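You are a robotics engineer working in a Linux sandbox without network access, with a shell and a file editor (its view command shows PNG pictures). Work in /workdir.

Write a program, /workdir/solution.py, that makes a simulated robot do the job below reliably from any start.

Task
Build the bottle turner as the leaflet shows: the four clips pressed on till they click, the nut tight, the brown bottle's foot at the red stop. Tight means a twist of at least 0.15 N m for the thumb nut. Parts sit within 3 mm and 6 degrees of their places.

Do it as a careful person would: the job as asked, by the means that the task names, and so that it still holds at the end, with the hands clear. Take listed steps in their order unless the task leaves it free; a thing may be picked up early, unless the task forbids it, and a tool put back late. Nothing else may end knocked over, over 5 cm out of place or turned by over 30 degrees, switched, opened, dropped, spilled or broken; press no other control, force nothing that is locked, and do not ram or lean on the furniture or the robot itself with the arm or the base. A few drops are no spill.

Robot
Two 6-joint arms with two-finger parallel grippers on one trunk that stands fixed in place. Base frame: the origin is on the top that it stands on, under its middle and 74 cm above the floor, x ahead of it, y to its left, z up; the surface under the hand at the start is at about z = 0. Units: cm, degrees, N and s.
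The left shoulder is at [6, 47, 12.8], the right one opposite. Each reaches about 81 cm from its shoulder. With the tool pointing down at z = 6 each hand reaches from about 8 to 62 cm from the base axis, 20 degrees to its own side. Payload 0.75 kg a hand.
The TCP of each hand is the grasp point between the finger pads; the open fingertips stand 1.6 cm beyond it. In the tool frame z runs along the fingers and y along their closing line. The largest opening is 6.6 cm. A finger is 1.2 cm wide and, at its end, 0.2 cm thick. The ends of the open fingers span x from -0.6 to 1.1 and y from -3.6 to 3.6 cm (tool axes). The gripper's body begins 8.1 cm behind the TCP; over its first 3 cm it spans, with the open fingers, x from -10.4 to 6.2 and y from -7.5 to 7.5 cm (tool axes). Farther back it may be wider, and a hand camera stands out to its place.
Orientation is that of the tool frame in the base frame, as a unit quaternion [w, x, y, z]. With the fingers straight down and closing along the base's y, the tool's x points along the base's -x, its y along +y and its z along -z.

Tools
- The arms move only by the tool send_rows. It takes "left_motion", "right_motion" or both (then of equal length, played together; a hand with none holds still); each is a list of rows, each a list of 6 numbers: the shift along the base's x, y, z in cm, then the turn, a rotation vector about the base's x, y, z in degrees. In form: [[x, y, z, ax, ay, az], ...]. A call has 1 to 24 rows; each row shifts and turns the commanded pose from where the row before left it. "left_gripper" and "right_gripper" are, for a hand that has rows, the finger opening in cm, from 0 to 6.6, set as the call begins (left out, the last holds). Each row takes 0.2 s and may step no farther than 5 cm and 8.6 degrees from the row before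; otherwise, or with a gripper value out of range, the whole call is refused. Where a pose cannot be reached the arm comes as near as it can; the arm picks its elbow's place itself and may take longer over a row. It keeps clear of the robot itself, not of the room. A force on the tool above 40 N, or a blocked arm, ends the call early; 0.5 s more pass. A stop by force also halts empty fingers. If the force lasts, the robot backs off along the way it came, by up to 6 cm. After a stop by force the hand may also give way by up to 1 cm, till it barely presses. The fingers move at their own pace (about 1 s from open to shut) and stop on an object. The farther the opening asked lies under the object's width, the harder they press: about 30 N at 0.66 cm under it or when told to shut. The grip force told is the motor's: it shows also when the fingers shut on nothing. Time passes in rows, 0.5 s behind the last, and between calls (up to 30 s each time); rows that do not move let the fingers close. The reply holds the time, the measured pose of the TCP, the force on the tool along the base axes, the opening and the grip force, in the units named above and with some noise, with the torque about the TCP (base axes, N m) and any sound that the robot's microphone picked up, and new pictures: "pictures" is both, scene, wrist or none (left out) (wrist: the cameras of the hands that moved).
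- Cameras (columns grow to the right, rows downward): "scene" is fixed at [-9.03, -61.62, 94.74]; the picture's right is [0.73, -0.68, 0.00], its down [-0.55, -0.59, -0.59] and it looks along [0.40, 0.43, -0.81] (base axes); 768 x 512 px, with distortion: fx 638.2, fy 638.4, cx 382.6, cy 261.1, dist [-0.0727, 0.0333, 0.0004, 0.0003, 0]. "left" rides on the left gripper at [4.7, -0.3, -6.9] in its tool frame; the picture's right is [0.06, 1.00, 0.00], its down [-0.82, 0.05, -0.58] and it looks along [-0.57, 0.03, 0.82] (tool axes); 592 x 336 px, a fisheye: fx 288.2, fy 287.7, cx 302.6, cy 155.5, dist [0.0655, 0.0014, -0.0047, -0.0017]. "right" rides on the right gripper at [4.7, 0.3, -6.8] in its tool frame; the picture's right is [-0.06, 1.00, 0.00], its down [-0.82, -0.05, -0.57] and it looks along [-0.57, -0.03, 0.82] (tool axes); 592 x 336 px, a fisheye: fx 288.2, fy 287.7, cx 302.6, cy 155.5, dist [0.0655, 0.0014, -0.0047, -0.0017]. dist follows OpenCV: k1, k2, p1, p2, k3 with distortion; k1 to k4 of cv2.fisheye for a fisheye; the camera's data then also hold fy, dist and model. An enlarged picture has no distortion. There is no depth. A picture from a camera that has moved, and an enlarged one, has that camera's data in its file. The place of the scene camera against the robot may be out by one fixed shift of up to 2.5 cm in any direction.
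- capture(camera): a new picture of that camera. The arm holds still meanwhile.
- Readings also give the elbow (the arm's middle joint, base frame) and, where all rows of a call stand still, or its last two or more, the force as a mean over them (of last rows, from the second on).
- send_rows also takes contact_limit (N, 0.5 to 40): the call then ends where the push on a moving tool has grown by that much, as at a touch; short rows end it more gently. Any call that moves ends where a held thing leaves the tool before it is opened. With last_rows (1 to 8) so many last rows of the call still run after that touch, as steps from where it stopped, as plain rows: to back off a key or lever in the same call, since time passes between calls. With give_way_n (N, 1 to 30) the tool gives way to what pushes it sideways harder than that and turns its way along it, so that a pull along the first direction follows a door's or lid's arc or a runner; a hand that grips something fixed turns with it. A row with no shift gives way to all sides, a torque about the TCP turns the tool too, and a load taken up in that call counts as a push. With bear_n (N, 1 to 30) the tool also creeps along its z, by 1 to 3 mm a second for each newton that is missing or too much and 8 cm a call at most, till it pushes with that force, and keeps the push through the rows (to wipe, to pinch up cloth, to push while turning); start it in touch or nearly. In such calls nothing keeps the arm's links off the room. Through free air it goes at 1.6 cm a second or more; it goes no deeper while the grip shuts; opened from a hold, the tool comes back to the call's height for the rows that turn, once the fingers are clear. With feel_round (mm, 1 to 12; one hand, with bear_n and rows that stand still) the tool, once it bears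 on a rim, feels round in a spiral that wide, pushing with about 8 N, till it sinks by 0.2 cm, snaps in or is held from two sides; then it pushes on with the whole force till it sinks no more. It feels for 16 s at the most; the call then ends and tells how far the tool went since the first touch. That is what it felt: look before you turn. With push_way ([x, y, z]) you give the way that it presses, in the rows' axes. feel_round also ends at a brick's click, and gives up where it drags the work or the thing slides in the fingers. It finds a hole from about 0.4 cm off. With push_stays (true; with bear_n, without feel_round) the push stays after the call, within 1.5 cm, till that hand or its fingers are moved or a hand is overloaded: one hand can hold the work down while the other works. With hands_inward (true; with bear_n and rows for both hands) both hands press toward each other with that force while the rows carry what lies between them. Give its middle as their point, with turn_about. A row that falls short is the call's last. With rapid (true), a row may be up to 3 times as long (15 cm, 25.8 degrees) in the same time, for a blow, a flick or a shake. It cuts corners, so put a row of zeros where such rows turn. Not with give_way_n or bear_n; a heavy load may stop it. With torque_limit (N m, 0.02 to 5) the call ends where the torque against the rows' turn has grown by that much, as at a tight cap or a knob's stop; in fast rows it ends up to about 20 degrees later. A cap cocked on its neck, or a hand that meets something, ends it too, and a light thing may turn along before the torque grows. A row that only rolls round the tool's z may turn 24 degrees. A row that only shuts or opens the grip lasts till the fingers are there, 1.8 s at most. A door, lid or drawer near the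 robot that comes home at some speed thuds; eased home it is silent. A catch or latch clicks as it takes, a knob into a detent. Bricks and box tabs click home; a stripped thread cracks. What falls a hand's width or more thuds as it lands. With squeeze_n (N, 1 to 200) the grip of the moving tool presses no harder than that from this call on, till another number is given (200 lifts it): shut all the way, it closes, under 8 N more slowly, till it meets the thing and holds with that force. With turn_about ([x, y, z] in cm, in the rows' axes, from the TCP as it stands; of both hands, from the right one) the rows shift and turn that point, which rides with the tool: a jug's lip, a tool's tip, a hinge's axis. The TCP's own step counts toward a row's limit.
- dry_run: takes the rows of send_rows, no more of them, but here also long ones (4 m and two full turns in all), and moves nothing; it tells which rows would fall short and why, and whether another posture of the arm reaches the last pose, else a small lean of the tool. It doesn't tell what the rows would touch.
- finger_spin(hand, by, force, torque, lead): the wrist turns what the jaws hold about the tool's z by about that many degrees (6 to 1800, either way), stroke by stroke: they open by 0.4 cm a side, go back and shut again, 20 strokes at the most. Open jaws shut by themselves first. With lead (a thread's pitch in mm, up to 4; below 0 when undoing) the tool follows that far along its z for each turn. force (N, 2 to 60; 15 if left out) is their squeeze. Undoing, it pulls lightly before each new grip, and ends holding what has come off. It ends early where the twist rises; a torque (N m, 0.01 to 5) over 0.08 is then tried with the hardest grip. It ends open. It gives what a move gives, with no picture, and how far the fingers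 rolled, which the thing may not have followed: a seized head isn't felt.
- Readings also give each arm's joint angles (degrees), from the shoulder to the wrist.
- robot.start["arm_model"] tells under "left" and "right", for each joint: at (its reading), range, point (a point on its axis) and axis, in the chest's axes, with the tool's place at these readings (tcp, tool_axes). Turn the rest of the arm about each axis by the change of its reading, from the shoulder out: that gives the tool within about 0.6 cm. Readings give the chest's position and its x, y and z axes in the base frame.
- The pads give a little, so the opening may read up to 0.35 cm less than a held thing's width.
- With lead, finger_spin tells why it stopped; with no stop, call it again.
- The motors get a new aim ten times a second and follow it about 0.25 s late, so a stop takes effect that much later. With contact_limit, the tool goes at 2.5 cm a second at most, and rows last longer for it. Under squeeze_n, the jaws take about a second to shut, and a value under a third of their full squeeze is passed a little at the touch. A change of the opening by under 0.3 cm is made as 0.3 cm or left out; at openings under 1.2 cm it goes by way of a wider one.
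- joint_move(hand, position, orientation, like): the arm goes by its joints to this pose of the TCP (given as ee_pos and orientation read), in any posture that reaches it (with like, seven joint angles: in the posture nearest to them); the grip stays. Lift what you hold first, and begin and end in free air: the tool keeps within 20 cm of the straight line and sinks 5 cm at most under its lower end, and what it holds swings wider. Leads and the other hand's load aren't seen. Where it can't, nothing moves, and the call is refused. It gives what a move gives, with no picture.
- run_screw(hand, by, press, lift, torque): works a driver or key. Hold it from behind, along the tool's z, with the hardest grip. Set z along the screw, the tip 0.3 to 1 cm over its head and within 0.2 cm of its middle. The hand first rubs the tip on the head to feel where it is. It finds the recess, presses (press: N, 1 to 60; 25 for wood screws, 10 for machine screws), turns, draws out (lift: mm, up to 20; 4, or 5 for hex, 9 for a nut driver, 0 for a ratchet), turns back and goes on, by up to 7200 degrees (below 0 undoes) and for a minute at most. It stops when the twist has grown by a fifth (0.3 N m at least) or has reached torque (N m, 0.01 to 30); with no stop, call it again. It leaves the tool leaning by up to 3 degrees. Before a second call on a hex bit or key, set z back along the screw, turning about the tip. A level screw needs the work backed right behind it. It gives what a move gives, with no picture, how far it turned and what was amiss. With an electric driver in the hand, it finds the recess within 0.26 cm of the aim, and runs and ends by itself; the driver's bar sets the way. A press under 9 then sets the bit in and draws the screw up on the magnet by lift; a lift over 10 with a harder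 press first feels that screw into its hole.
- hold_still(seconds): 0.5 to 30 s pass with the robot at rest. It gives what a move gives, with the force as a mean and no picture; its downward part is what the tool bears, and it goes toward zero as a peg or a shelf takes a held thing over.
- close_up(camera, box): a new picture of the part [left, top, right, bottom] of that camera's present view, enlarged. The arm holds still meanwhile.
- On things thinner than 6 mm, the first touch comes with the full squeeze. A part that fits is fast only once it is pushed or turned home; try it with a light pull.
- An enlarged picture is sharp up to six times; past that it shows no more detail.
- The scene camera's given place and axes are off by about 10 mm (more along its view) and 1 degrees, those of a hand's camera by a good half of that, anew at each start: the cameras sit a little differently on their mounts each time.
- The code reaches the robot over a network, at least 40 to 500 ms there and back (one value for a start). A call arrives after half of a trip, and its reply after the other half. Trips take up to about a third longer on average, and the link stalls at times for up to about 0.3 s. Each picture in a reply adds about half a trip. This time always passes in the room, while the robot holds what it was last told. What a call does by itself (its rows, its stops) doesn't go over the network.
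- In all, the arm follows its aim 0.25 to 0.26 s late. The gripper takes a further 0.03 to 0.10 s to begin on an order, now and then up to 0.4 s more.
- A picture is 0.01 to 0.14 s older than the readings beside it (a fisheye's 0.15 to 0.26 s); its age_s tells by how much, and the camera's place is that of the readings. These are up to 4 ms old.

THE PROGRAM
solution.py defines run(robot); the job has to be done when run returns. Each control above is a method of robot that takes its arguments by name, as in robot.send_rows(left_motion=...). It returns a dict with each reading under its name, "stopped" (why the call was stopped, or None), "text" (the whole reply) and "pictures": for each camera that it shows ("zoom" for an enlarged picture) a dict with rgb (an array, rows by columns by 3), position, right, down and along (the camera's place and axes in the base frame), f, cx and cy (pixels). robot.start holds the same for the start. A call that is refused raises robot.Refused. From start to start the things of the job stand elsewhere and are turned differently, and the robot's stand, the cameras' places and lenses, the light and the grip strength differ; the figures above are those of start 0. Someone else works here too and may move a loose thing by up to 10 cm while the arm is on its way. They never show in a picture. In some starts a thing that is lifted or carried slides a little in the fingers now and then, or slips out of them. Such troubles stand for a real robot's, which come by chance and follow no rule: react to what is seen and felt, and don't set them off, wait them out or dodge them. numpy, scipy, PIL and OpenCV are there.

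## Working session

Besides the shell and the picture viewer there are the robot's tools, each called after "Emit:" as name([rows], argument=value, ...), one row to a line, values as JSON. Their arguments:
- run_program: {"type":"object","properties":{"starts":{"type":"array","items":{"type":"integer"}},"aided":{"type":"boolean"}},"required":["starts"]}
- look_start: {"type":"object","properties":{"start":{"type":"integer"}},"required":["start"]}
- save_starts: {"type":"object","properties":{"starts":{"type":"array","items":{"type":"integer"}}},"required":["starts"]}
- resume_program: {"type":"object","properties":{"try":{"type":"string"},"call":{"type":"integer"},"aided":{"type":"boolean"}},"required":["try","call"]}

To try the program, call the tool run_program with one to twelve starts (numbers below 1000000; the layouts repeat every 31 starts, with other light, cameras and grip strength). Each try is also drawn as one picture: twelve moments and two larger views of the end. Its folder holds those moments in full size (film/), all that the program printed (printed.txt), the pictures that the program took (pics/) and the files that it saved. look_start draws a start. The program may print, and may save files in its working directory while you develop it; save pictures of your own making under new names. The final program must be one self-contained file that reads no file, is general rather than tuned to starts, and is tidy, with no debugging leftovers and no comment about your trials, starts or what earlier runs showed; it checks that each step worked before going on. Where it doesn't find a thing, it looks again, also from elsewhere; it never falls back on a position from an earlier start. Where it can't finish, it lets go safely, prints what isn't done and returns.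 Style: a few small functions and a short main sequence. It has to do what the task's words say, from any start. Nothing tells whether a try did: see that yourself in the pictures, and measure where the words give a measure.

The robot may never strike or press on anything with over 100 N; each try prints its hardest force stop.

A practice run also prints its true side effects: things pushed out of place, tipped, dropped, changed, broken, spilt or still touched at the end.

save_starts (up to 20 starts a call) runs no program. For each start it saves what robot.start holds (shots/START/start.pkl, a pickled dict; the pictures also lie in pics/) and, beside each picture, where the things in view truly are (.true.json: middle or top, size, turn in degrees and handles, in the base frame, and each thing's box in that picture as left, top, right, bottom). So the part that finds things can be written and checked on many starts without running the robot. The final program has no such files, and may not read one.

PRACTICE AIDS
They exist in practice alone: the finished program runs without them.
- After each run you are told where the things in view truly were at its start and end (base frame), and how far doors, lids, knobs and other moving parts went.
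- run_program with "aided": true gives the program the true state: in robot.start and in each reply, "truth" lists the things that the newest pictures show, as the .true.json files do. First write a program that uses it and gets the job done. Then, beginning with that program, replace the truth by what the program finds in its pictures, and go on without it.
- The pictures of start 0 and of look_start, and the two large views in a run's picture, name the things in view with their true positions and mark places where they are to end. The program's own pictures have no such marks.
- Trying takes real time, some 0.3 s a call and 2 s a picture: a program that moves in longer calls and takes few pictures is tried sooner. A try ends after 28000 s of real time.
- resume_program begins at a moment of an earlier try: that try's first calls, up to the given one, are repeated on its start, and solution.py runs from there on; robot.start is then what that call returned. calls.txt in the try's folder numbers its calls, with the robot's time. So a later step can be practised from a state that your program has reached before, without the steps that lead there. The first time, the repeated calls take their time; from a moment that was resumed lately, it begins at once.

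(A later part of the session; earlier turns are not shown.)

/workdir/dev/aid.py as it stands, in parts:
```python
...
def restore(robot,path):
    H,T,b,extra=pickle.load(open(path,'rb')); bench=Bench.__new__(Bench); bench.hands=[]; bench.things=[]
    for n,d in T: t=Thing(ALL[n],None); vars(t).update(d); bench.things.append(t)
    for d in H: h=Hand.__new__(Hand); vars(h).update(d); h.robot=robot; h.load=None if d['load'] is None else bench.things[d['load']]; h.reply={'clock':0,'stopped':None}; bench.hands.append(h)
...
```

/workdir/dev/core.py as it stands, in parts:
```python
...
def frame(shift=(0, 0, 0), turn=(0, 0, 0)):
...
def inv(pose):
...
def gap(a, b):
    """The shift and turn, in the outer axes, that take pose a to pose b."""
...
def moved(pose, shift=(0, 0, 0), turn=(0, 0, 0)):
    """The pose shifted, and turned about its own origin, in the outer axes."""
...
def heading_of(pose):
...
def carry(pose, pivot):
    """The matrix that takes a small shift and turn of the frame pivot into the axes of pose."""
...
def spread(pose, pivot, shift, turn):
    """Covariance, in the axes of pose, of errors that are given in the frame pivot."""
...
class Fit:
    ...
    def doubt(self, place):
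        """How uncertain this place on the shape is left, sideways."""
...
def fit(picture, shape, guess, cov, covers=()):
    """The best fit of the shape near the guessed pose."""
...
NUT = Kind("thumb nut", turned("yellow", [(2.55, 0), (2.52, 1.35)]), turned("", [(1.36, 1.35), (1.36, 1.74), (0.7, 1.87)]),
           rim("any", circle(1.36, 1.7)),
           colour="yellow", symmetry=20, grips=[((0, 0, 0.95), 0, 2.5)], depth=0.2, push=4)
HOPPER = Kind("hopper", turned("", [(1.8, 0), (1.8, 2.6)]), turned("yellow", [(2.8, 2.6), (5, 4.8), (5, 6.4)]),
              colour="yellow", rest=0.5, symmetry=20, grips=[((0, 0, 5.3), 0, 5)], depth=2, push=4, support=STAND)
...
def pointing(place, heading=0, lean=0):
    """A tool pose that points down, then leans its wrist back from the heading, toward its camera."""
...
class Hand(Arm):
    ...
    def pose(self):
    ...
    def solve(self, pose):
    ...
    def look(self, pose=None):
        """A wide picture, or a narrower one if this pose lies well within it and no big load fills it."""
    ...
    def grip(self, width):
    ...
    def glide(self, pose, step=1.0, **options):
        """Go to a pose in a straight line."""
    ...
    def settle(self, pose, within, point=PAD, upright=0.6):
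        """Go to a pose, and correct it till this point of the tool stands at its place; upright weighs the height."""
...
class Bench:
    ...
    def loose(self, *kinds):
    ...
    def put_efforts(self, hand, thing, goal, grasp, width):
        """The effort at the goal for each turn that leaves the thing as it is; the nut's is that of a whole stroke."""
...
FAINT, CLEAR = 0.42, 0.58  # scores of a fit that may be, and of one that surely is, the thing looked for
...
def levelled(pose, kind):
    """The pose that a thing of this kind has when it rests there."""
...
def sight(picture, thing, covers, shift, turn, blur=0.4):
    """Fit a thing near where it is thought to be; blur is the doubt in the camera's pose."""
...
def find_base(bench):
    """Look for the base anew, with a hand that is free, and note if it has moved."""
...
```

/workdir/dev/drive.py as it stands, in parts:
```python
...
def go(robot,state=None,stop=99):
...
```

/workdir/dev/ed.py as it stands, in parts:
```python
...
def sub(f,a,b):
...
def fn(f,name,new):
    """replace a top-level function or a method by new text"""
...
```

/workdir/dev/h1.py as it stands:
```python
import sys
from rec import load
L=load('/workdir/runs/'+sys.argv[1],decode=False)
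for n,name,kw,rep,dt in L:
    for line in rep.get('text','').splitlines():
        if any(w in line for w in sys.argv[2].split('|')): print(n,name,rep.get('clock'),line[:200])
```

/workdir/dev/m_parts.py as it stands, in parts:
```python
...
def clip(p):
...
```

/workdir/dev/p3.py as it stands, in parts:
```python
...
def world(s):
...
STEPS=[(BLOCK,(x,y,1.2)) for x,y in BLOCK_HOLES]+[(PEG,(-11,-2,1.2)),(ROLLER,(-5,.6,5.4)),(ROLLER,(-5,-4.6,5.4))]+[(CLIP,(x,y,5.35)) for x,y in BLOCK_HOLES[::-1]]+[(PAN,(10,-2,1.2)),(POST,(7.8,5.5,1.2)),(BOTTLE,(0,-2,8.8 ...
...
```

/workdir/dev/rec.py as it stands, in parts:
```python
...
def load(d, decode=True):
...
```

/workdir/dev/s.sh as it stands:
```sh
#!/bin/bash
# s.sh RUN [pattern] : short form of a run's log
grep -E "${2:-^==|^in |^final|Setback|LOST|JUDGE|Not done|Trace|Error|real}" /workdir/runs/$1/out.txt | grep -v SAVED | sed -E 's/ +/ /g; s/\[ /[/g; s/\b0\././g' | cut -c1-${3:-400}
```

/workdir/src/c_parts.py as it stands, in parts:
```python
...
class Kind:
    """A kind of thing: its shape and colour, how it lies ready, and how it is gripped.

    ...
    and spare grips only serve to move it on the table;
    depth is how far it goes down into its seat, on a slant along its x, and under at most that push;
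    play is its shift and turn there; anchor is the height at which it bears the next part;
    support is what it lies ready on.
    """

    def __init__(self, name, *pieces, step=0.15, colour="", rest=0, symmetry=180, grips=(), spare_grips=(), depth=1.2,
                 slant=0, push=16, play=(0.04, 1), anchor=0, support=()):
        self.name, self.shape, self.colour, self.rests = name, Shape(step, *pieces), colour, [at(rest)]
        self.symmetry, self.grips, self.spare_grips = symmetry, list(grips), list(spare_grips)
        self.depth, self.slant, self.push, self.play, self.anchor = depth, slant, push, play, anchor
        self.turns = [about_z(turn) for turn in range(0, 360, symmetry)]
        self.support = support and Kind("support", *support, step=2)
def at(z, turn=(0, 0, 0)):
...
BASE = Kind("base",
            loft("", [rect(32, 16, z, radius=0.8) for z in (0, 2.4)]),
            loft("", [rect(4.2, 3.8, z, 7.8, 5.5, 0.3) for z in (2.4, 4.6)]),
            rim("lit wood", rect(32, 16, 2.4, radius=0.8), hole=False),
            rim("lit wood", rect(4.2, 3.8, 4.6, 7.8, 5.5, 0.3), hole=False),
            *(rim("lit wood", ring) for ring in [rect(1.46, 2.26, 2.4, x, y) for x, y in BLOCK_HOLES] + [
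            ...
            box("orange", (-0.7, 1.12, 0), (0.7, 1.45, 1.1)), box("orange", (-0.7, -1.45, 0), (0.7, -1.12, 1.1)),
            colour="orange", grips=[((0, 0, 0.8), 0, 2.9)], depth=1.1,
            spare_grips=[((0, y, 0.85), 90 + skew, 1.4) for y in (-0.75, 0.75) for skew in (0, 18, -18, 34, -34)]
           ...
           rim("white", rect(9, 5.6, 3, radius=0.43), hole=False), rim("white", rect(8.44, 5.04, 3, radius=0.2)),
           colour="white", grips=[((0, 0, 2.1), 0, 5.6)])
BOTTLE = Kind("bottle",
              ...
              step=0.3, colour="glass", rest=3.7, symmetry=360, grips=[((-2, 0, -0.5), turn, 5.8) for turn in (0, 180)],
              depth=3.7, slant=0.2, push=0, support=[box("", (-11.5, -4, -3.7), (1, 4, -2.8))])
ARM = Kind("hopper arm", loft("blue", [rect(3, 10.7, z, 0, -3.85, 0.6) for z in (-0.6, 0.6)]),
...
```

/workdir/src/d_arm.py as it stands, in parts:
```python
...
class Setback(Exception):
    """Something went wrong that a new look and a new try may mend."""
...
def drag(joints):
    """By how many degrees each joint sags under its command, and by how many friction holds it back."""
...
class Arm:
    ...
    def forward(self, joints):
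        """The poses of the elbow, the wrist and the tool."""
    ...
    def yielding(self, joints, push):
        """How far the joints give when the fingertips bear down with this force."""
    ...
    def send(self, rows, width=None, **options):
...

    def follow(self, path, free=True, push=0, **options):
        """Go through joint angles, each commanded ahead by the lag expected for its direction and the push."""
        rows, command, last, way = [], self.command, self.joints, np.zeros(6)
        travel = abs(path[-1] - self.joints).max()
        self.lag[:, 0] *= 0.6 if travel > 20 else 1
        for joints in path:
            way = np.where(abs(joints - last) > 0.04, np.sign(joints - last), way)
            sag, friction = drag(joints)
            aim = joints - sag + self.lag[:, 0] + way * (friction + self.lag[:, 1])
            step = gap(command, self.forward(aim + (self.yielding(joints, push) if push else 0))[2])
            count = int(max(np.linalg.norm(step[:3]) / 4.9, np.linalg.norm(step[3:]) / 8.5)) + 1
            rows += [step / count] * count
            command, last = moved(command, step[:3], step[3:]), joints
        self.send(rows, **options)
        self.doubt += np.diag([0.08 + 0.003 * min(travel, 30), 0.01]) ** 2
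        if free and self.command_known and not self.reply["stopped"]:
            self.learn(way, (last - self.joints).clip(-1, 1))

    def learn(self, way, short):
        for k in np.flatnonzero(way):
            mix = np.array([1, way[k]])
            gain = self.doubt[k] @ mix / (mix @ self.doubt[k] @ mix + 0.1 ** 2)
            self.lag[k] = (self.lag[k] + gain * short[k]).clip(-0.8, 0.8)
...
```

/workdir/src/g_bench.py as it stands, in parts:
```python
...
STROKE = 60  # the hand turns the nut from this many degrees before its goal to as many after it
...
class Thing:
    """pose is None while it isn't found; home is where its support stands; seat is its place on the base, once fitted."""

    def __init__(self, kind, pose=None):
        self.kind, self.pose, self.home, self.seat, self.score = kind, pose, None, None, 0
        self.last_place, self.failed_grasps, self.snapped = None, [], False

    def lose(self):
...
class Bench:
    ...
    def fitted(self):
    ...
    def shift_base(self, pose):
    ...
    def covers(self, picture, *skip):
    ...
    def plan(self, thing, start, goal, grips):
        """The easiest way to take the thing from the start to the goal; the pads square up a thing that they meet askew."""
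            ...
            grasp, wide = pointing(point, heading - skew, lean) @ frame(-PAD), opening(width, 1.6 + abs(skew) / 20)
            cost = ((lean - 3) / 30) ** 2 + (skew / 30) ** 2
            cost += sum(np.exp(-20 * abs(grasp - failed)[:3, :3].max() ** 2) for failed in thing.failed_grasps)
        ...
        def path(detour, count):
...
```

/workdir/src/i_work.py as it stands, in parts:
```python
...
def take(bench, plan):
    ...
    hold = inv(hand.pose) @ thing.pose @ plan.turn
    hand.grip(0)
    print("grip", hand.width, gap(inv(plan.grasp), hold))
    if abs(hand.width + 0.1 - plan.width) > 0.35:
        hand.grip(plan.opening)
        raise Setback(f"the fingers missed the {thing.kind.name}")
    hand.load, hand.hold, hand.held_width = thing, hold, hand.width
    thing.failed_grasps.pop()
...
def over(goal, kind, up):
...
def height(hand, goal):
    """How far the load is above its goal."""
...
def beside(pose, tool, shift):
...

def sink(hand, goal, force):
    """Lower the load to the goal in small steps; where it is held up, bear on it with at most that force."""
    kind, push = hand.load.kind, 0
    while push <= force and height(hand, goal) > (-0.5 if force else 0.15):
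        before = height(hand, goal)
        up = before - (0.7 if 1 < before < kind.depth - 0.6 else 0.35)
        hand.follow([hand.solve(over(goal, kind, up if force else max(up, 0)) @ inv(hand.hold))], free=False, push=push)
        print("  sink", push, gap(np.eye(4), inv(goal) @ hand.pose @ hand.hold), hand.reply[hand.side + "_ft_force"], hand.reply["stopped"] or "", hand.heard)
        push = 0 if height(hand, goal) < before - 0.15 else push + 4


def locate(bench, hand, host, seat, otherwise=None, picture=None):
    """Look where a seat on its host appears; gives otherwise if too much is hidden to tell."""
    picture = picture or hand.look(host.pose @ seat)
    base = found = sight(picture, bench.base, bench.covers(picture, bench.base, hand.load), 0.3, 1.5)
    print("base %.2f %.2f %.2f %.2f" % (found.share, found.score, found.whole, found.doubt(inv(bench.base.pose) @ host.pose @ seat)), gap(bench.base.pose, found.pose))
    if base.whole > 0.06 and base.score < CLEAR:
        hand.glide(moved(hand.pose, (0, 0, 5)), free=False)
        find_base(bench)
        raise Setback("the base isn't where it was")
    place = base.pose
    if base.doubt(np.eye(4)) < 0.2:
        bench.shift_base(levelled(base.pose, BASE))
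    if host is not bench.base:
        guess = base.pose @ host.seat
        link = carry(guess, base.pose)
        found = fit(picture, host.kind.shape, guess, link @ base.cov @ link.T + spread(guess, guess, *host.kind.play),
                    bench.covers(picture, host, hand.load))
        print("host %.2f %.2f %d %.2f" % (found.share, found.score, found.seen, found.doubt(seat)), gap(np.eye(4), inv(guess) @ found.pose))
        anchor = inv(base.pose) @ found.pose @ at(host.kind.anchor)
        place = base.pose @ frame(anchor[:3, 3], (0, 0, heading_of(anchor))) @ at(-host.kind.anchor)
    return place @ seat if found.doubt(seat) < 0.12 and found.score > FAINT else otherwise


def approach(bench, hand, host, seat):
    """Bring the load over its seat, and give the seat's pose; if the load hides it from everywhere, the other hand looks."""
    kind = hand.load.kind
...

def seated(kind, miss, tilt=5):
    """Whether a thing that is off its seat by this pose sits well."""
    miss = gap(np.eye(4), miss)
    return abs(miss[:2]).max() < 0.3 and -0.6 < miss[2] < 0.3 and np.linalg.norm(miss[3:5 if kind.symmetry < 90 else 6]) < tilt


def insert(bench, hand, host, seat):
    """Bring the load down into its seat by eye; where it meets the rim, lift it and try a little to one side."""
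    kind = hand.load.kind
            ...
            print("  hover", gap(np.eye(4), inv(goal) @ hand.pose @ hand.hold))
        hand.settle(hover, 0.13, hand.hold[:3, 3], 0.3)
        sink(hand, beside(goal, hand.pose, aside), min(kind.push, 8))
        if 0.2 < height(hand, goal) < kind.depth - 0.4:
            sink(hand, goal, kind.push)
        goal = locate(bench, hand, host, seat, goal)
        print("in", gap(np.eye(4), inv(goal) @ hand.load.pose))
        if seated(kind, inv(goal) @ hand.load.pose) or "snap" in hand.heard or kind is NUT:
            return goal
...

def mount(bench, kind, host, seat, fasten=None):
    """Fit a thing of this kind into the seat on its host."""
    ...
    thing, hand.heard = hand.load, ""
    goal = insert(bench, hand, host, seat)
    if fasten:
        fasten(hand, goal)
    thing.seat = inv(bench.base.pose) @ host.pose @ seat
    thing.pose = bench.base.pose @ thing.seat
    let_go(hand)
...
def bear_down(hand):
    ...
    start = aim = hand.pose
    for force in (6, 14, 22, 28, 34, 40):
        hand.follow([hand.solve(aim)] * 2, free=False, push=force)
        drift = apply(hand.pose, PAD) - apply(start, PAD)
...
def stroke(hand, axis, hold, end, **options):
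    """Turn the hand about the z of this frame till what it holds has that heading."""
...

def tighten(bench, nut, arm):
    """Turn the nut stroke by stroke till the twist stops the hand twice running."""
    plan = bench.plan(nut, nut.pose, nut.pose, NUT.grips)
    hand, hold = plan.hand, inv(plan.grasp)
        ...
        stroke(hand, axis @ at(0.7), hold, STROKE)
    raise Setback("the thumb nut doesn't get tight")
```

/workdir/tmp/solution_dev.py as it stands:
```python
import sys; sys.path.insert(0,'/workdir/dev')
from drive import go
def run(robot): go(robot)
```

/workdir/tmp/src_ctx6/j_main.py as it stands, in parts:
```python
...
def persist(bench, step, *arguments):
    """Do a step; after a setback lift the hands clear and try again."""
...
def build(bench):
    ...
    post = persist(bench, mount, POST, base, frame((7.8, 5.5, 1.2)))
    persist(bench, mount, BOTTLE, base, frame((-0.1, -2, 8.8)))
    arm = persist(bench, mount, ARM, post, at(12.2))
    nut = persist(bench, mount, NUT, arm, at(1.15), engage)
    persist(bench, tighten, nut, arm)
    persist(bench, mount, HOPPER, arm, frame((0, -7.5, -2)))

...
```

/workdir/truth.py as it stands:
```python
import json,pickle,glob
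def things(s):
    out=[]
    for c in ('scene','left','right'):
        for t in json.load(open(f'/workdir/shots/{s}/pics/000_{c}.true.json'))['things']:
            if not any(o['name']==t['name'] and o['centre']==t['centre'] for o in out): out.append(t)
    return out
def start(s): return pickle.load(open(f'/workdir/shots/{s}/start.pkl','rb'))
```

View /workdir/runs/036_start52/film.png

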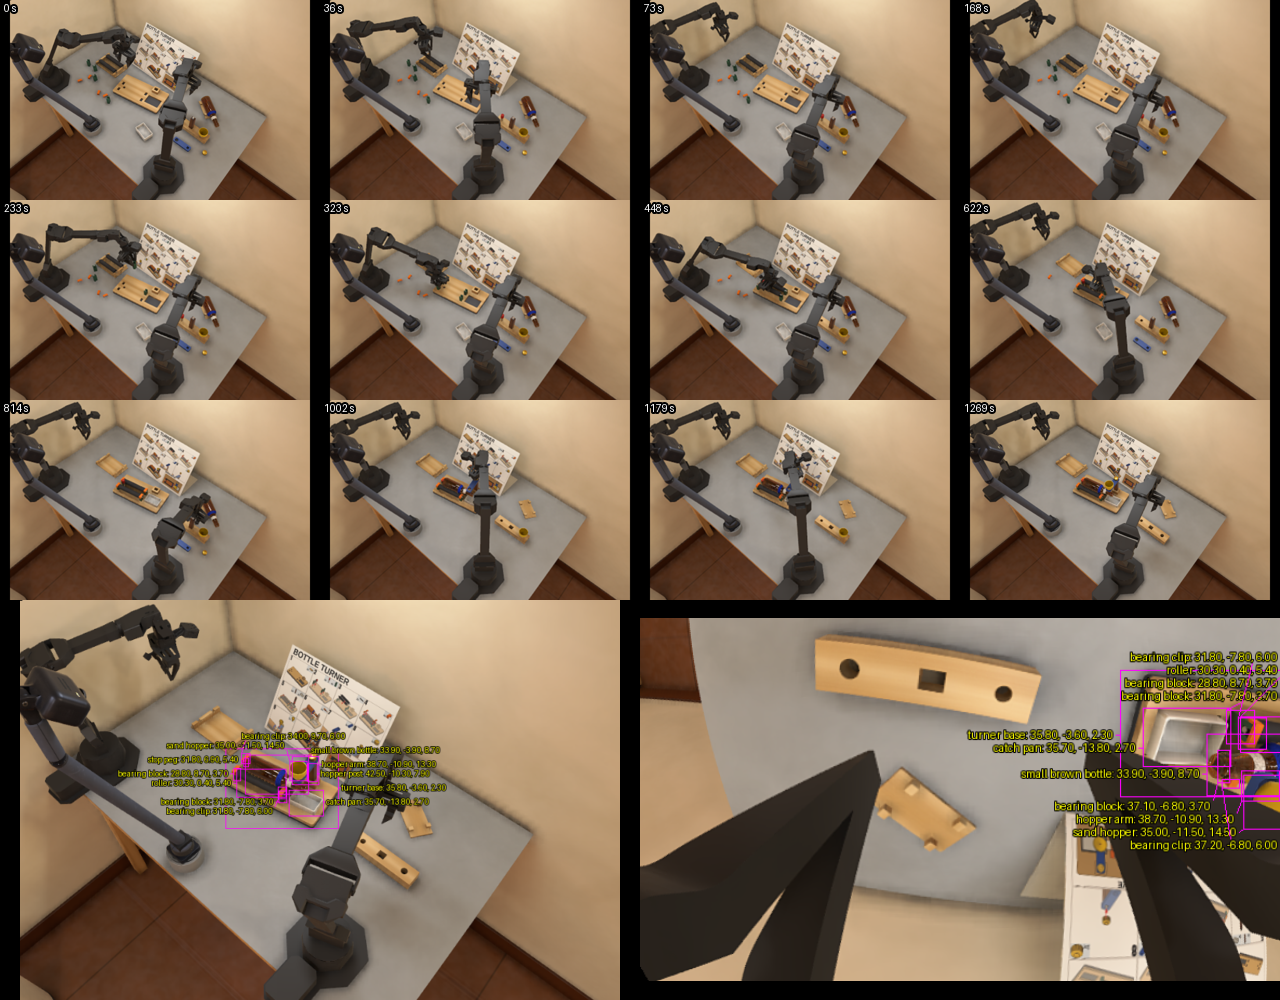

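```bash
cd /workdir && cp -r src tmp/src_ctx7 && cd dev && cat > /tmp/e1.py <<'E'
from ed import *
fn('d_arm.py','follow','''
    def follow(self, path, free=True, push=0, **options):
        """Go through joint angles, each commanded ahead by the lag expected for its direction; end with a short push down."""
        aims, rows, command, last, way = [], [], self.command, self.joints, np.zeros(6)
        travel = abs(path[-1] - self.joints).max()
        self.lag[:, 0] *= 0.6 if travel > 20 else 1
        for joints in path:
            way, last = np.where(abs(joints - last) > 0.04, np.sign(joints - last), way), joints
            sag, friction = drag(joints)
            aims.append(joints - sag + self.lag[:, 0] + way * (friction + self.lag[:, 1]))
        if push:
            aims[-1:] = aims[-1] + np.outer([1, 1, 1, 1, 0.5], self.yielding(last, push))
        for aim in aims:
            step = gap(command, self.forward(aim)[2])
            count = int(max(np.linalg.norm(step[:3]) / 4.9, np.linalg.norm(step[3:]) / 8.5)) + 1
            rows += [step / count] * count
            command = moved(command, step[:3], step[3:])
        self.send(rows, **options)
        self.doubt += np.diag([0.08 + 0.003 * min(travel, 30), 0.01]) ** 2
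        if free and self.command_known and not self.reply["stopped"]:
            self.learn(way, (last - self.joints).clip(-1, 1))
''')
sub('c_parts.py','''    depth is how far it goes down into its seat, on a slant along its x, and under at most that push;
''','''    depth is how far it goes down into its seat, on a slant along its x or through the entry poses,
    under at most that push, and till it is no higher than floor;
''')
sub('c_parts.py','slant=0, push=16, play=(0.04, 1), anchor=0, support=()):','slant=0, entry=(), push=16, floor=-0.5, play=(0.04, 1), anchor=0, support=()):')
sub('c_parts.py','self.depth, self.slant, self.push, self.play, self.anchor = depth, slant, push, play, anchor\n','self.depth, self.slant, self.entry, self.push, self.floor = depth, slant, entry, push, floor\n        self.play, self.anchor = play, anchor\n')
sub('c_parts.py','grips=[((0, 0, 0.8), 0, 2.9)], depth=1.1,','grips=[((0, 0, 0.8), 0, 2.9)], depth=1.1, push=4, floor=0.15,')
sub('c_parts.py','depth=3.7, slant=0.2, push=0,','depth=3.7, slant=0.2, push=4, floor=0.15,')
sub('c_parts.py','colour="white", grips=[((0, 0, 2.1), 0, 5.6)])','''colour="white", grips=[((0, 0, 2.1), 0, 5.6)],
           entry=[frame((-0.3, -0.25, 2.1), (-4, 5, 0)), frame((-0.3, -0.25, 1.42), (-4, 5, 0)), frame((-0.3, 0.22, 1.35), (-4, 5, 0)),
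                  frame((-0.3, 0.15, 1), (0, 5, 0)), frame((0.25, 0.1, 1), (0, 5, 0)), frame((0.2, 0.05, 0.6))])''')
fn('i_work.py','sink','''
def sink(hand, goal, force):
    """Lower the load to the goal in small steps; where it is held up, bear on it with at most that force."""
    kind, push = hand.load.kind, 0
    while push <= force and height(hand, goal) > kind.floor:
        before = height(hand, goal)
        up = max(before - (0.7 if 1 < before < kind.depth - 0.6 else 0.35), kind.floor - 0.15)
        hand.follow([hand.solve(over(goal, kind, up) @ inv(hand.hold))], free=False, push=push)
        print("  sink", push, gap(np.eye(4), inv(goal) @ hand.pose @ hand.hold), hand.reply[hand.side + "_ft_force"], hand.reply["stopped"] or "", hand.heard)
        push = 0 if height(hand, goal) < before - 0.15 else push + 4
''')
fn('i_work.py','locate','''
def locate(bench, hand, host, seat, otherwise=None, picture=None):
    """Look where a seat on its host appears; gives otherwise if too much is hidden to tell."""
    picture = picture or hand.look(host.pose @ seat)
    base = found = sight(picture, bench.base, bench.covers(picture, bench.base, hand.load), 0.3, 1.5)
    print("base %.2f %.2f %.2f %.2f" % (found.share, found.score, found.whole, found.doubt(host.stance @ seat)), gap(bench.base.pose, found.pose))
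    if base.whole > 0.06 and base.score < CLEAR:
        hand.glide(moved(hand.pose, (0, 0, 5)), free=False)
        find_base(bench)
        raise Setback("the base isn't where it was")
    if base.doubt(np.eye(4)) < 0.2:
        bench.shift_base(levelled(base.pose, BASE))
    if host is not bench.base:
        guess = base.pose @ host.seat
        link = carry(guess, base.pose)
        found = fit(picture, host.kind.shape, guess, link @ base.cov @ link.T + spread(guess, guess, *host.kind.play),
                    bench.covers(picture, host, hand.load))
        print("host %.2f %.2f %d %.2f" % (found.share, found.score, found.seen, found.doubt(seat)), gap(np.eye(4), inv(guess) @ found.pose))
    if found.doubt(seat) < 0.12 and found.score > FAINT:
        anchor = inv(base.pose) @ found.pose @ at(host.kind.anchor)
        host.stance = frame(anchor[:3, 3], (0, 0, heading_of(anchor))) @ at(-host.kind.anchor)
    elif otherwise is None or base.doubt(host.stance @ seat) > 0.18:
        return otherwise
    return base.pose @ host.stance @ seat
''')
sub('g_bench.py','''    """pose is None while it isn't found; home is where its support stands; seat is its place on the base, once fitted."""
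''','''    """pose is None while it isn't found; home is where its support stands.

    Once it is fitted, seat is its place on the base, and stance is how it was last seen to stand there.
    """
''')
sub('g_bench.py','self.last_place, self.failed_grasps, self.snapped = None, [], False','self.stance, self.last_place, self.failed_grasps, self.snapped = np.eye(4), None, [], False')
sub('i_work.py','''        hand.settle(hover, 0.13, hand.hold[:3, 3], 0.3)
''','''        hand.settle(hover, 0.13, hand.hold[:3, 3], 0.3)
        for step in kind.entry:
            hand.glide(beside(goal, hand.pose, aside) @ step @ inv(hand.hold), free=False)
            print("  entry", gap(np.eye(4), inv(goal) @ hand.pose @ hand.hold), hand.reply[hand.side + "_ft_force"])
''')
sub('i_work.py','    thing.seat = inv(bench.base.pose) @ host.pose @ seat\n','    thing.seat = thing.stance = inv(bench.base.pose) @ host.pose @ seat\n')
sub('i_work.py','hand.follow([hand.solve(aim)] * 2, free=False, push=force)','hand.follow([hand.solve(aim)], free=False, push=force)')
sub('i_work.py','for force in (6, 14, 22, 28, 34, 40):','for force in (8, 16, 22, 27, 32, 37):')
sub('j_main.py','frame((-0.1, -2, 8.8))','frame((-0.2, -2, 8.8))')
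E
python3 /tmp/e1.py 2>&1 || (cp /tmp/e1.py . && python3 e1.py; rm e1.py); cd .. && python3 build.py && cd dev && python3 -c "import core" && sed -i 's/for n,d in T: t=Thing(ALL\[n\],None); vars(t).update(d); bench.things.append(t)/for n,d in T:\n        t=Thing(ALL[n],None); vars(t).update(d); bench.things.append(t)\n        if "stance" not in d and t.seat is not None: t.stance=t.seat/' aid.py && grep -n "SAVED" ../runs/036_start4/out.txt | cut -c1-60 | sed -n '14,24p'; grep -n "SAVED" ../runs/036_start52/out.txt | cut -c1-60 | sed -n '10,24p'
```

```text
Traceback (most recent call last):
  File "/tmp/e1.py", line 1, in <module>
    from ed import *
ModuleNotFoundError: No module named 'ed'
340:== SAVED 368 13 mount 685.9 456.4
376:== SAVED 399 14 press 735.6 456.4
386:== SAVED 415 15 mount 745.0 766.0
446:== SAVED 480 16 press 905.2 784.3
457:== SAVED 498 17 mount 916.3 940.5
684:== SAVED 700 18 mount 916.3 1209.1
717:== SAVED 733 19 mount 916.3 1263.2
820:== SAVED 822 20 mount 916.3 1378.2
979:== SAVED 955 21 mount 916.3 1555.6
1012:== SAVED 985 22 tighten 916.3 1623.4
1102:== SAVED 1120 23 mount 916.3 1935.5
250:== SAVED 279 9 mount 458.9 381.1
286:== SAVED 308 10 press 495.8 381.1
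296:== SAVED 321 11 mount 513.3 381.1
332:== SAVED 349 12 press 546.0 381.1
342:== SAVED 362 13 mount 563.5 381.1
378:== SAVED 392 14 press 608.3 381.1
389:== SAVED 409 15 mount 616.4 634.2
424:== SAVED 440 16 press 682.8 639.8
434:== SAVED 456 17 mount 694.6 712.1
542:== SAVED 542 18 mount 694.6 800.0
578:== SAVED 577 19 mount 694.6 845.2
623:== SAVED 615 20 mount 694.6 889.1
666:== SAVED 654 21 mount 694.6 943.2
700:== SAVED 682 22 tighten 694.6 989.4
786:== SAVED 801 23 mount 694.6 1221.2
```

```bash
cd /workdir/dev && cat > p5.py <<'E'
from p3 import *
for s in range(31):
    b=world(s)
    for k,seat in STEPS[:-2]:
        th=b.loose(k)[0]; th.seat=frame(seat); th.pose=b.base.pose@th.seat
    nut=b.loose(NUT)[0]; G=b.base.pose@frame((7.8,5.5,13.8)); nut.pose=G; out=[]
    for h in b.hands:
        c=[(((l-3)/30)**2+min(b.put_efforts(h,nut,G,pointing((0,0,.95),0,l)@frame(-PAD),2.5)),l) for l in range(-12,61,6)]
        out.append('%s %.1f/%d d%.0f'%(h.side[0],*min(c),np.linalg.norm((G[:3,3]-h.shoulder)[:2])))
    print(s,' '.join(out),end=' | ',flush=True)
E
time python3 p5.py
```

```text
0 l inf/-12 d70 r 0.5/0 d47 | 1 l 2.2/36 d60 r 0.7/12 d53 | 2 l 2.1/36 d59 r 0.6/6 d51 | 3 l 2.4/36 d61 r 0.6/6 d50 | 4 l 3.2/48 d61 r 1.0/18 d55 | 5 l inf/-12 d72 r 0.5/0 d49 | 6 l inf/-12 d68 r 0.7/12 d52 | 7 l inf/-12 d69 r 0.5/6 d50 | 8 l 1.8/30 d59 r 1.4/24 d57 | 9 l 1.2/18 d56 r 1.6/30 d57 | 10 l 1.1/18 d56 r 1.0/18 d55 | 11 l inf/-12 d71 r 0.5/0 d45 | 12 l 2.1/36 d59 r 1.1/18 d56 | 13 l 1.7/30 d57 r 0.8/12 d53 | 14 l 2.6/42 d60 r 0.6/6 d51 | 15 l inf/-12 d71 r 0.5/6 d50 | 16 l inf/-12 d63 r 0.7/12 d53 | 17 l 1.6/30 d58 r 1.4/24 d57 | 18 l 1.1/18 d56 r 1.6/30 d57 | 19 l 2.2/36 d60 r 0.7/12 d53 | 20 l 3.3/48 d62 r 1.0/18 d55 | 21 l inf/-12 d68 r 0.7/6 d52 | 22 l 1.0/18 d55 r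 3.2/48 d61 | 23 l 1.4/24 d58 r 0.6/6 d51 | 24 l inf/-12 d67 r 0.7/6 d52 | 25 l 2.1/36 d59 r 4.0/54 d62 | 26 l 4.2/54 d62 r 1.0/18 d55 | 27 l 4.1/54 d63 r 0.6/6 d52 | 28 l inf/-12 d65 r 1.0/18 d55 | 29 l 2.6/42 d60 r 0.6/6 d52 | 30 l inf/-12 d65 r 1.2/18 d56 | 
real	0m29.816s
user	0m29.780s
sys	0m0.128s
```

```bash
cd /workdir && ls runs/036_start52 | grep -v state_; cat runs/03[1-6]_*/out.txt | awk '/^== take/{k=$3; if($3=="hopper"&&($4=="post"||$4=="arm"))k=$4} /^see/{if(!(k in m)||$3<m[k])m[k]=$3; s[k]+=$3; n[k]++} END{for(k in m)print k,m[k],s[k]/n[k]}'; cat runs/03[1-6]_*/out.txt | awk '/^== insert/{k=$3; if($3=="hopper"&&($4=="post"||$4=="arm"))k=$4} /^final/{if(!(k in m)||$3<m[k])m[k]=$3; s[k]+=$3; n[k]++} END{for(k in m)print "final",k,m[k],s[k]/n[k]}';  cat runs/03[1-6]_*/out.txt | awk '/^== take/{k=$3; if($3=="hopper"&&($4=="post"||$4=="arm"))k=$4} /^held/{if(!(k in m)||$2<m[k])m[k]=$2; s[k]+=$2; n[k]++} END{for(k in m)print "held",k,m[k],s[k]/n[k]}'
```

```text
calls.txt
film
film.png
fits.pkl
log.pkl
out.txt
pics
printed.txt
solution.py
clip 0.02 0.641346
hopper 0.72 0.86875
catch 0.70 0.814444
arm 0.91 0.960455
thumb 0.44 0.726538
roller 0.94 0.983077
bearing 0.67 0.813229
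bottle 0.61 0.694444
post 0.57 0.749375
stop 0.71 0.779615
final clip 0.50 0.664444
final hopper 0.54 0.7575
final catch 0.80 0.82875
final arm 0.90 0.94
final thumb 0.42 0.648
final roller 0.83 0.939231
final bearing 0.65 0.727292
final bottle 0.51 0.572222
final post 0.75 0.805
final stop 0.72 0.766154
held clip 0.35 0.583676
held hopper 0.57 0.753158
held catch 0.67 0.757727
held arm 0.80 0.89473
held thumb 0.48 0.666522
held roller 0.80 0.870727
held bearing 0.38 0.64
held bottle 0.50 0.619394
held post 0.51 0.641563
held stop 0.63 0.70726
```

```bash
cd /workdir/dev && cat > e1.py <<'E'
from ed import *
sub('g_bench.py','cost = ((lean - 3) / 30) ** 2 + (skew / 30) ** 2','cost = ((lean - 3) / 30) ** 2 + max(abs(lean) - 36, 0) / 6 + (skew / 30) ** 2')
fn('i_work.py','seated','''
def seated(kind, miss, tilt=5):
    """Whether a thing that is off its seat by this pose sits well; the nut only has to be on its stud."""
    miss = gap(np.eye(4), miss)
    if kind is NUT:
        return np.linalg.norm(miss[:3]) < 0.9
    return abs(miss[:2]).max() < 0.3 and -0.6 < miss[2] < 0.3 and np.linalg.norm(miss[3:5 if kind.symmetry < 90 else 6]) < tilt
''')
sub('i_work.py',' or "snap" in hand.heard or kind is NUT:',' or "snap" in hand.heard:')
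sub('i_work.py','''    goal = insert(bench, hand, host, seat)
    if fasten:
        fasten(hand, goal)
''','''    goal = insert(bench, hand, host, seat)
    if finish:
        finish(hand, goal, host)
''')
sub('i_work.py','def mount(bench, kind, host, seat, fasten=None):','def mount(bench, kind, host, seat, finish=None):')
fn('i_work.py','engage','''
def engage(hand, goal, arm):
    """Give the nut its first turn, pressing lightly."""
    stroke(hand, goal @ at(-0.3, (0, 0, -STROKE)), hand.hold, -STROKE, torque_limit=0.22)


def square_up(hand, goal, arm):
    """With the hopper in its hole, swing the arm within its play till it stands square to the base."""
    hole = frame((0, -7.5, 0))
    aside = (inv(arm.stance @ hole) @ arm.seat @ hole)[0, 3]
    print("  square up", aside)
    hand.glide(moved(goal, aside * arm.pose[:3, 0]) @ inv(hand.hold), free=False)
''')
sub('i_work.py','''        hand.grip(0)
        turned_by = stroke(hand, axis, hold, -STROKE, torque_limit=0.22)
''','''        hand.grip(0)
        if abs(hand.width + 0.1 - plan.width) > 0.5:
            hand.grip(3.6)
            break
        turned_by = stroke(hand, axis, hold, -STROKE, torque_limit=0.22)
''')
sub('i_work.py','''    raise Setback("the thumb nut doesn't get tight")''','''    nut.lose()
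    raise Setback("the thumb nut isn't on its thread")''')
sub('i_work.py','''def tighten(bench, nut, arm):
    """Turn the nut stroke by stroke till the twist stops the hand twice running."""
''','''def tighten(bench, arm):
    """Set the nut on its stud, and turn it stroke by stroke till the twist stops the hand twice running."""
    if bench.loose(NUT):
        mount(bench, NUT, arm, at(1.15), engage)
    nut = next(thing for thing in bench.fitted() if thing.kind is NUT)
''')
sub('j_main.py','''    nut = persist(bench, mount, NUT, arm, at(1.15), engage)
    persist(bench, tighten, nut, arm)
    persist(bench, mount, HOPPER, arm, frame((0, -7.5, -2)))''','''    persist(bench, tighten, arm)
    persist(bench, mount, HOPPER, arm, frame((0, -7.5, -2)), square_up)''')
E
python3 e1.py; cd .. && python3 build.py && cd dev && python3 -c "import core" && cd .. && cat > solution.py <<'E'
import sys; sys.path.insert(0,'/workdir/dev')
from drive import go
def run(robot): go(robot,'036_start52/state_392.pkl',stop=18)
E
```

```text
(no output)
```

Emit:
resume_program(try="036_start52", call=392, aided=true)

```text
start 52: the program ran to its end; ended at 769 s after 100 calls; force stops 0; side effects: none; picture: runs/037_start52/film.png
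truly, at the start (base frame, cm): turner base middle [35.8, -3.6, 2.3], turned -79.0 degrees; bearing block middle [30.8, 40.1, 2.5], turned -60.0 degrees; bearing block middle [30.4, 33.2, 2.5], turned -113.0 degrees; bearing block middle [24.8, 26.6, 2.5], turned -94.0 degrees; bearing block middle [18.5, 7.0, 2.5], turned -59.0 degrees; roller middle [37.4, 28.3, 2.3], turned -90.0 degrees; roller middle [43.8, 28.3, 2.3], turned -90.0 degrees; small brown bottle middle [51.7, -44.9, 3.7], turned -126.0 degrees; stop peg middle [36.1, -35.3, 4.7], turned 90.0 degrees; hopper post middle [36.1, -42.0, 7.2], turned -90.0 degrees; hopper arm middle [25.4, -44.0, 0.6], turned -179.0 degrees; sand hopper middle [36.1, -49.8, 3.7], turned 90.0 degrees; catch pan middle [17.1, -23.5, 1.5], turned -103.0 degrees; bearing clip middle [17.5, 33.7, 0.7], turned -110.0 degrees; bearing clip middle [23.9, 31.4, 0.7], turned -70.0 degrees; bearing clip middle [20.3, 12.1, 0.7], turned -110.0 degrees
truly, at the end (base frame, cm): turner base middle [35.8, -3.6, 2.3], turned -79.0 degrees; bearing block middle [31.9, -7.7, 3.7], turned -80.0 degrees; bearing block middle [28.8, 8.7, 3.7], turned -80.0 degrees; bearing block middle [33.9, 9.7, 3.7], turned -80.0 degrees; bearing block middle [37.0, -6.8, 3.7], turned -80.0 degrees; roller middle [35.5, 1.3, 5.4], turned -79.0 degrees; roller middle [30.4, 0.4, 5.4], turned -80.0 degrees; small brown bottle middle [51.7, -44.9, 3.7], turned -126.0 degrees; stop peg middle [31.8, 6.9, 5.4], turned 147.0 degrees; hopper post middle [36.1, -42.0, 7.2], turned -90.0 degrees; hopper arm middle [25.4, -44.0, 0.6], turned -179.0 degrees; sand hopper middle [36.1, -49.8, 3.7], turned 90.0 degrees; catch pan middle [35.6, -13.8, 2.7],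 turned -80.0 degrees; bearing clip middle [31.9, -7.7, 6.0], turned 100.0 degrees; bearing clip middle [37.0, -6.8, 6.0], turned 101.0 degrees; bearing clip middle [33.9, 9.7, 6.0], turned -80.0 degrees
```

```bash
cd /workdir && dev/s.sh 037_start52 "^==|^in |^final|Setback|LOST|Not done|Trace|Error|sink|entry|press" 150; cat runs/037_start52/printed.txt | cut -c1-200 | head
```

```text
== press right cost 1.0 lean 6 392
 press 8 [.01 . -.01] [.09 -.08 .08] [1.2, 1.1, 5.2] 
 press 16 [-.01 -.02 -.03] [-.07 -.09 .08] [.1, -.6, 12.7] 
 press 22 [-.03 -.05 -.02] [-.07 -.11 .57] [-1.4, -1.7, 7.9] 
 press 27 [-.04 -.11 -.13] [-.32 -.04 .42] [-3.9, -5.6, 13.3] heard: snap
== take clip left cost 2.8 lean 18 2.9 4.5 [23.61 31.2 . ] 616.0 409
== insert clip effort 1.3 421
 sink 0 [-.03 .02 .9 -.08 .11 -.21] [-1.8, .6, -4.5] 
 sink 0 [-.05 .04 .41 .04 -.06 .04] [13.0, -21.9, .9] 
 sink 0 [-.02 .01 -.04 .05 -.06 -.1 ] [-8.5, 15.0, .1] 
in [.27 -. -.07 .4 -.69 -.14]
final .78 .64 268 [.11 -.01 -.15 .07 -.18 .31]
== press right cost 1.0 lean 6 437
 press 8 [-.05 -.05 -.01] [-.07 -.09 . ] [-2.4, -2.6, -.5] 
 press 16 [-.02 -.04 -.03] [-.17 .15 .01] [-8.9, -8.7, 7.8] 
 press 22 [.04 .02 -.15] [-.42 .21 .01] [-3.8, -4.6, 13.8] heard: snap
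== take catch pan right cost .4 lean 0 5.6 6.6 [17.24 -23.77 . ] 715.5 454
== insert catch pan effort .5 463
 entry [-.25 -.32 2.22 -4.39 4.69 -.17] [1.6, 1.4, -4.4]
 entry [-.26 -.3 1.37 -4.18 4.97 .03] [1.8, 3.1, 3.7]
 entry [-.33 -.05 1.39 -4.45 4.75 -.28] [11.8, 10.6, -1.2]
 entry [-.37 -.04 1.07 -.45 4.94 -.08] [-6.7, -8.4, -.8]
 entry [.02 -.05 1. -.11 5.06 -.1 ] [-7.6, -11.0, -1.1]
 entry [.1 -.06 .58 -.08 .15 .04] [9.5, 8.5, -.9]
 sink 0 [.02 -.04 .3 -.1 -.17 .06] [2.7, 2.0, 5.5] 
 sink 0 [-.02 -.06 .03 -.19 -.24 .08] [2.1, 3.0, 4.7] 
 sink 0 [-.01 -.07 -.04 -.26 -.16 -.08] [-4.7, -6.3, 4.4] 
 sink 4 [.03 -.08 -.07 -.35 -.23 .17] [3.6, 2.7, 16.5] 
 sink 8 [.05 -.09 -.07 -.35 -.23 .09] [-4.8, -5.4, 11.1] 
in [.02 .03 -.05 -.37 -.11 .1 ]
final .85 .82 1645 [-.02 -.03 -.06 .05 -.07 -. ]
Not done: dev stop. Still to fit: bottle, hopper, hopper post, hopper arm, thumb nut
```

```bash
cd /workdir && cp tmp/solution_dev.py solution.py
```

```text
(no output)
```

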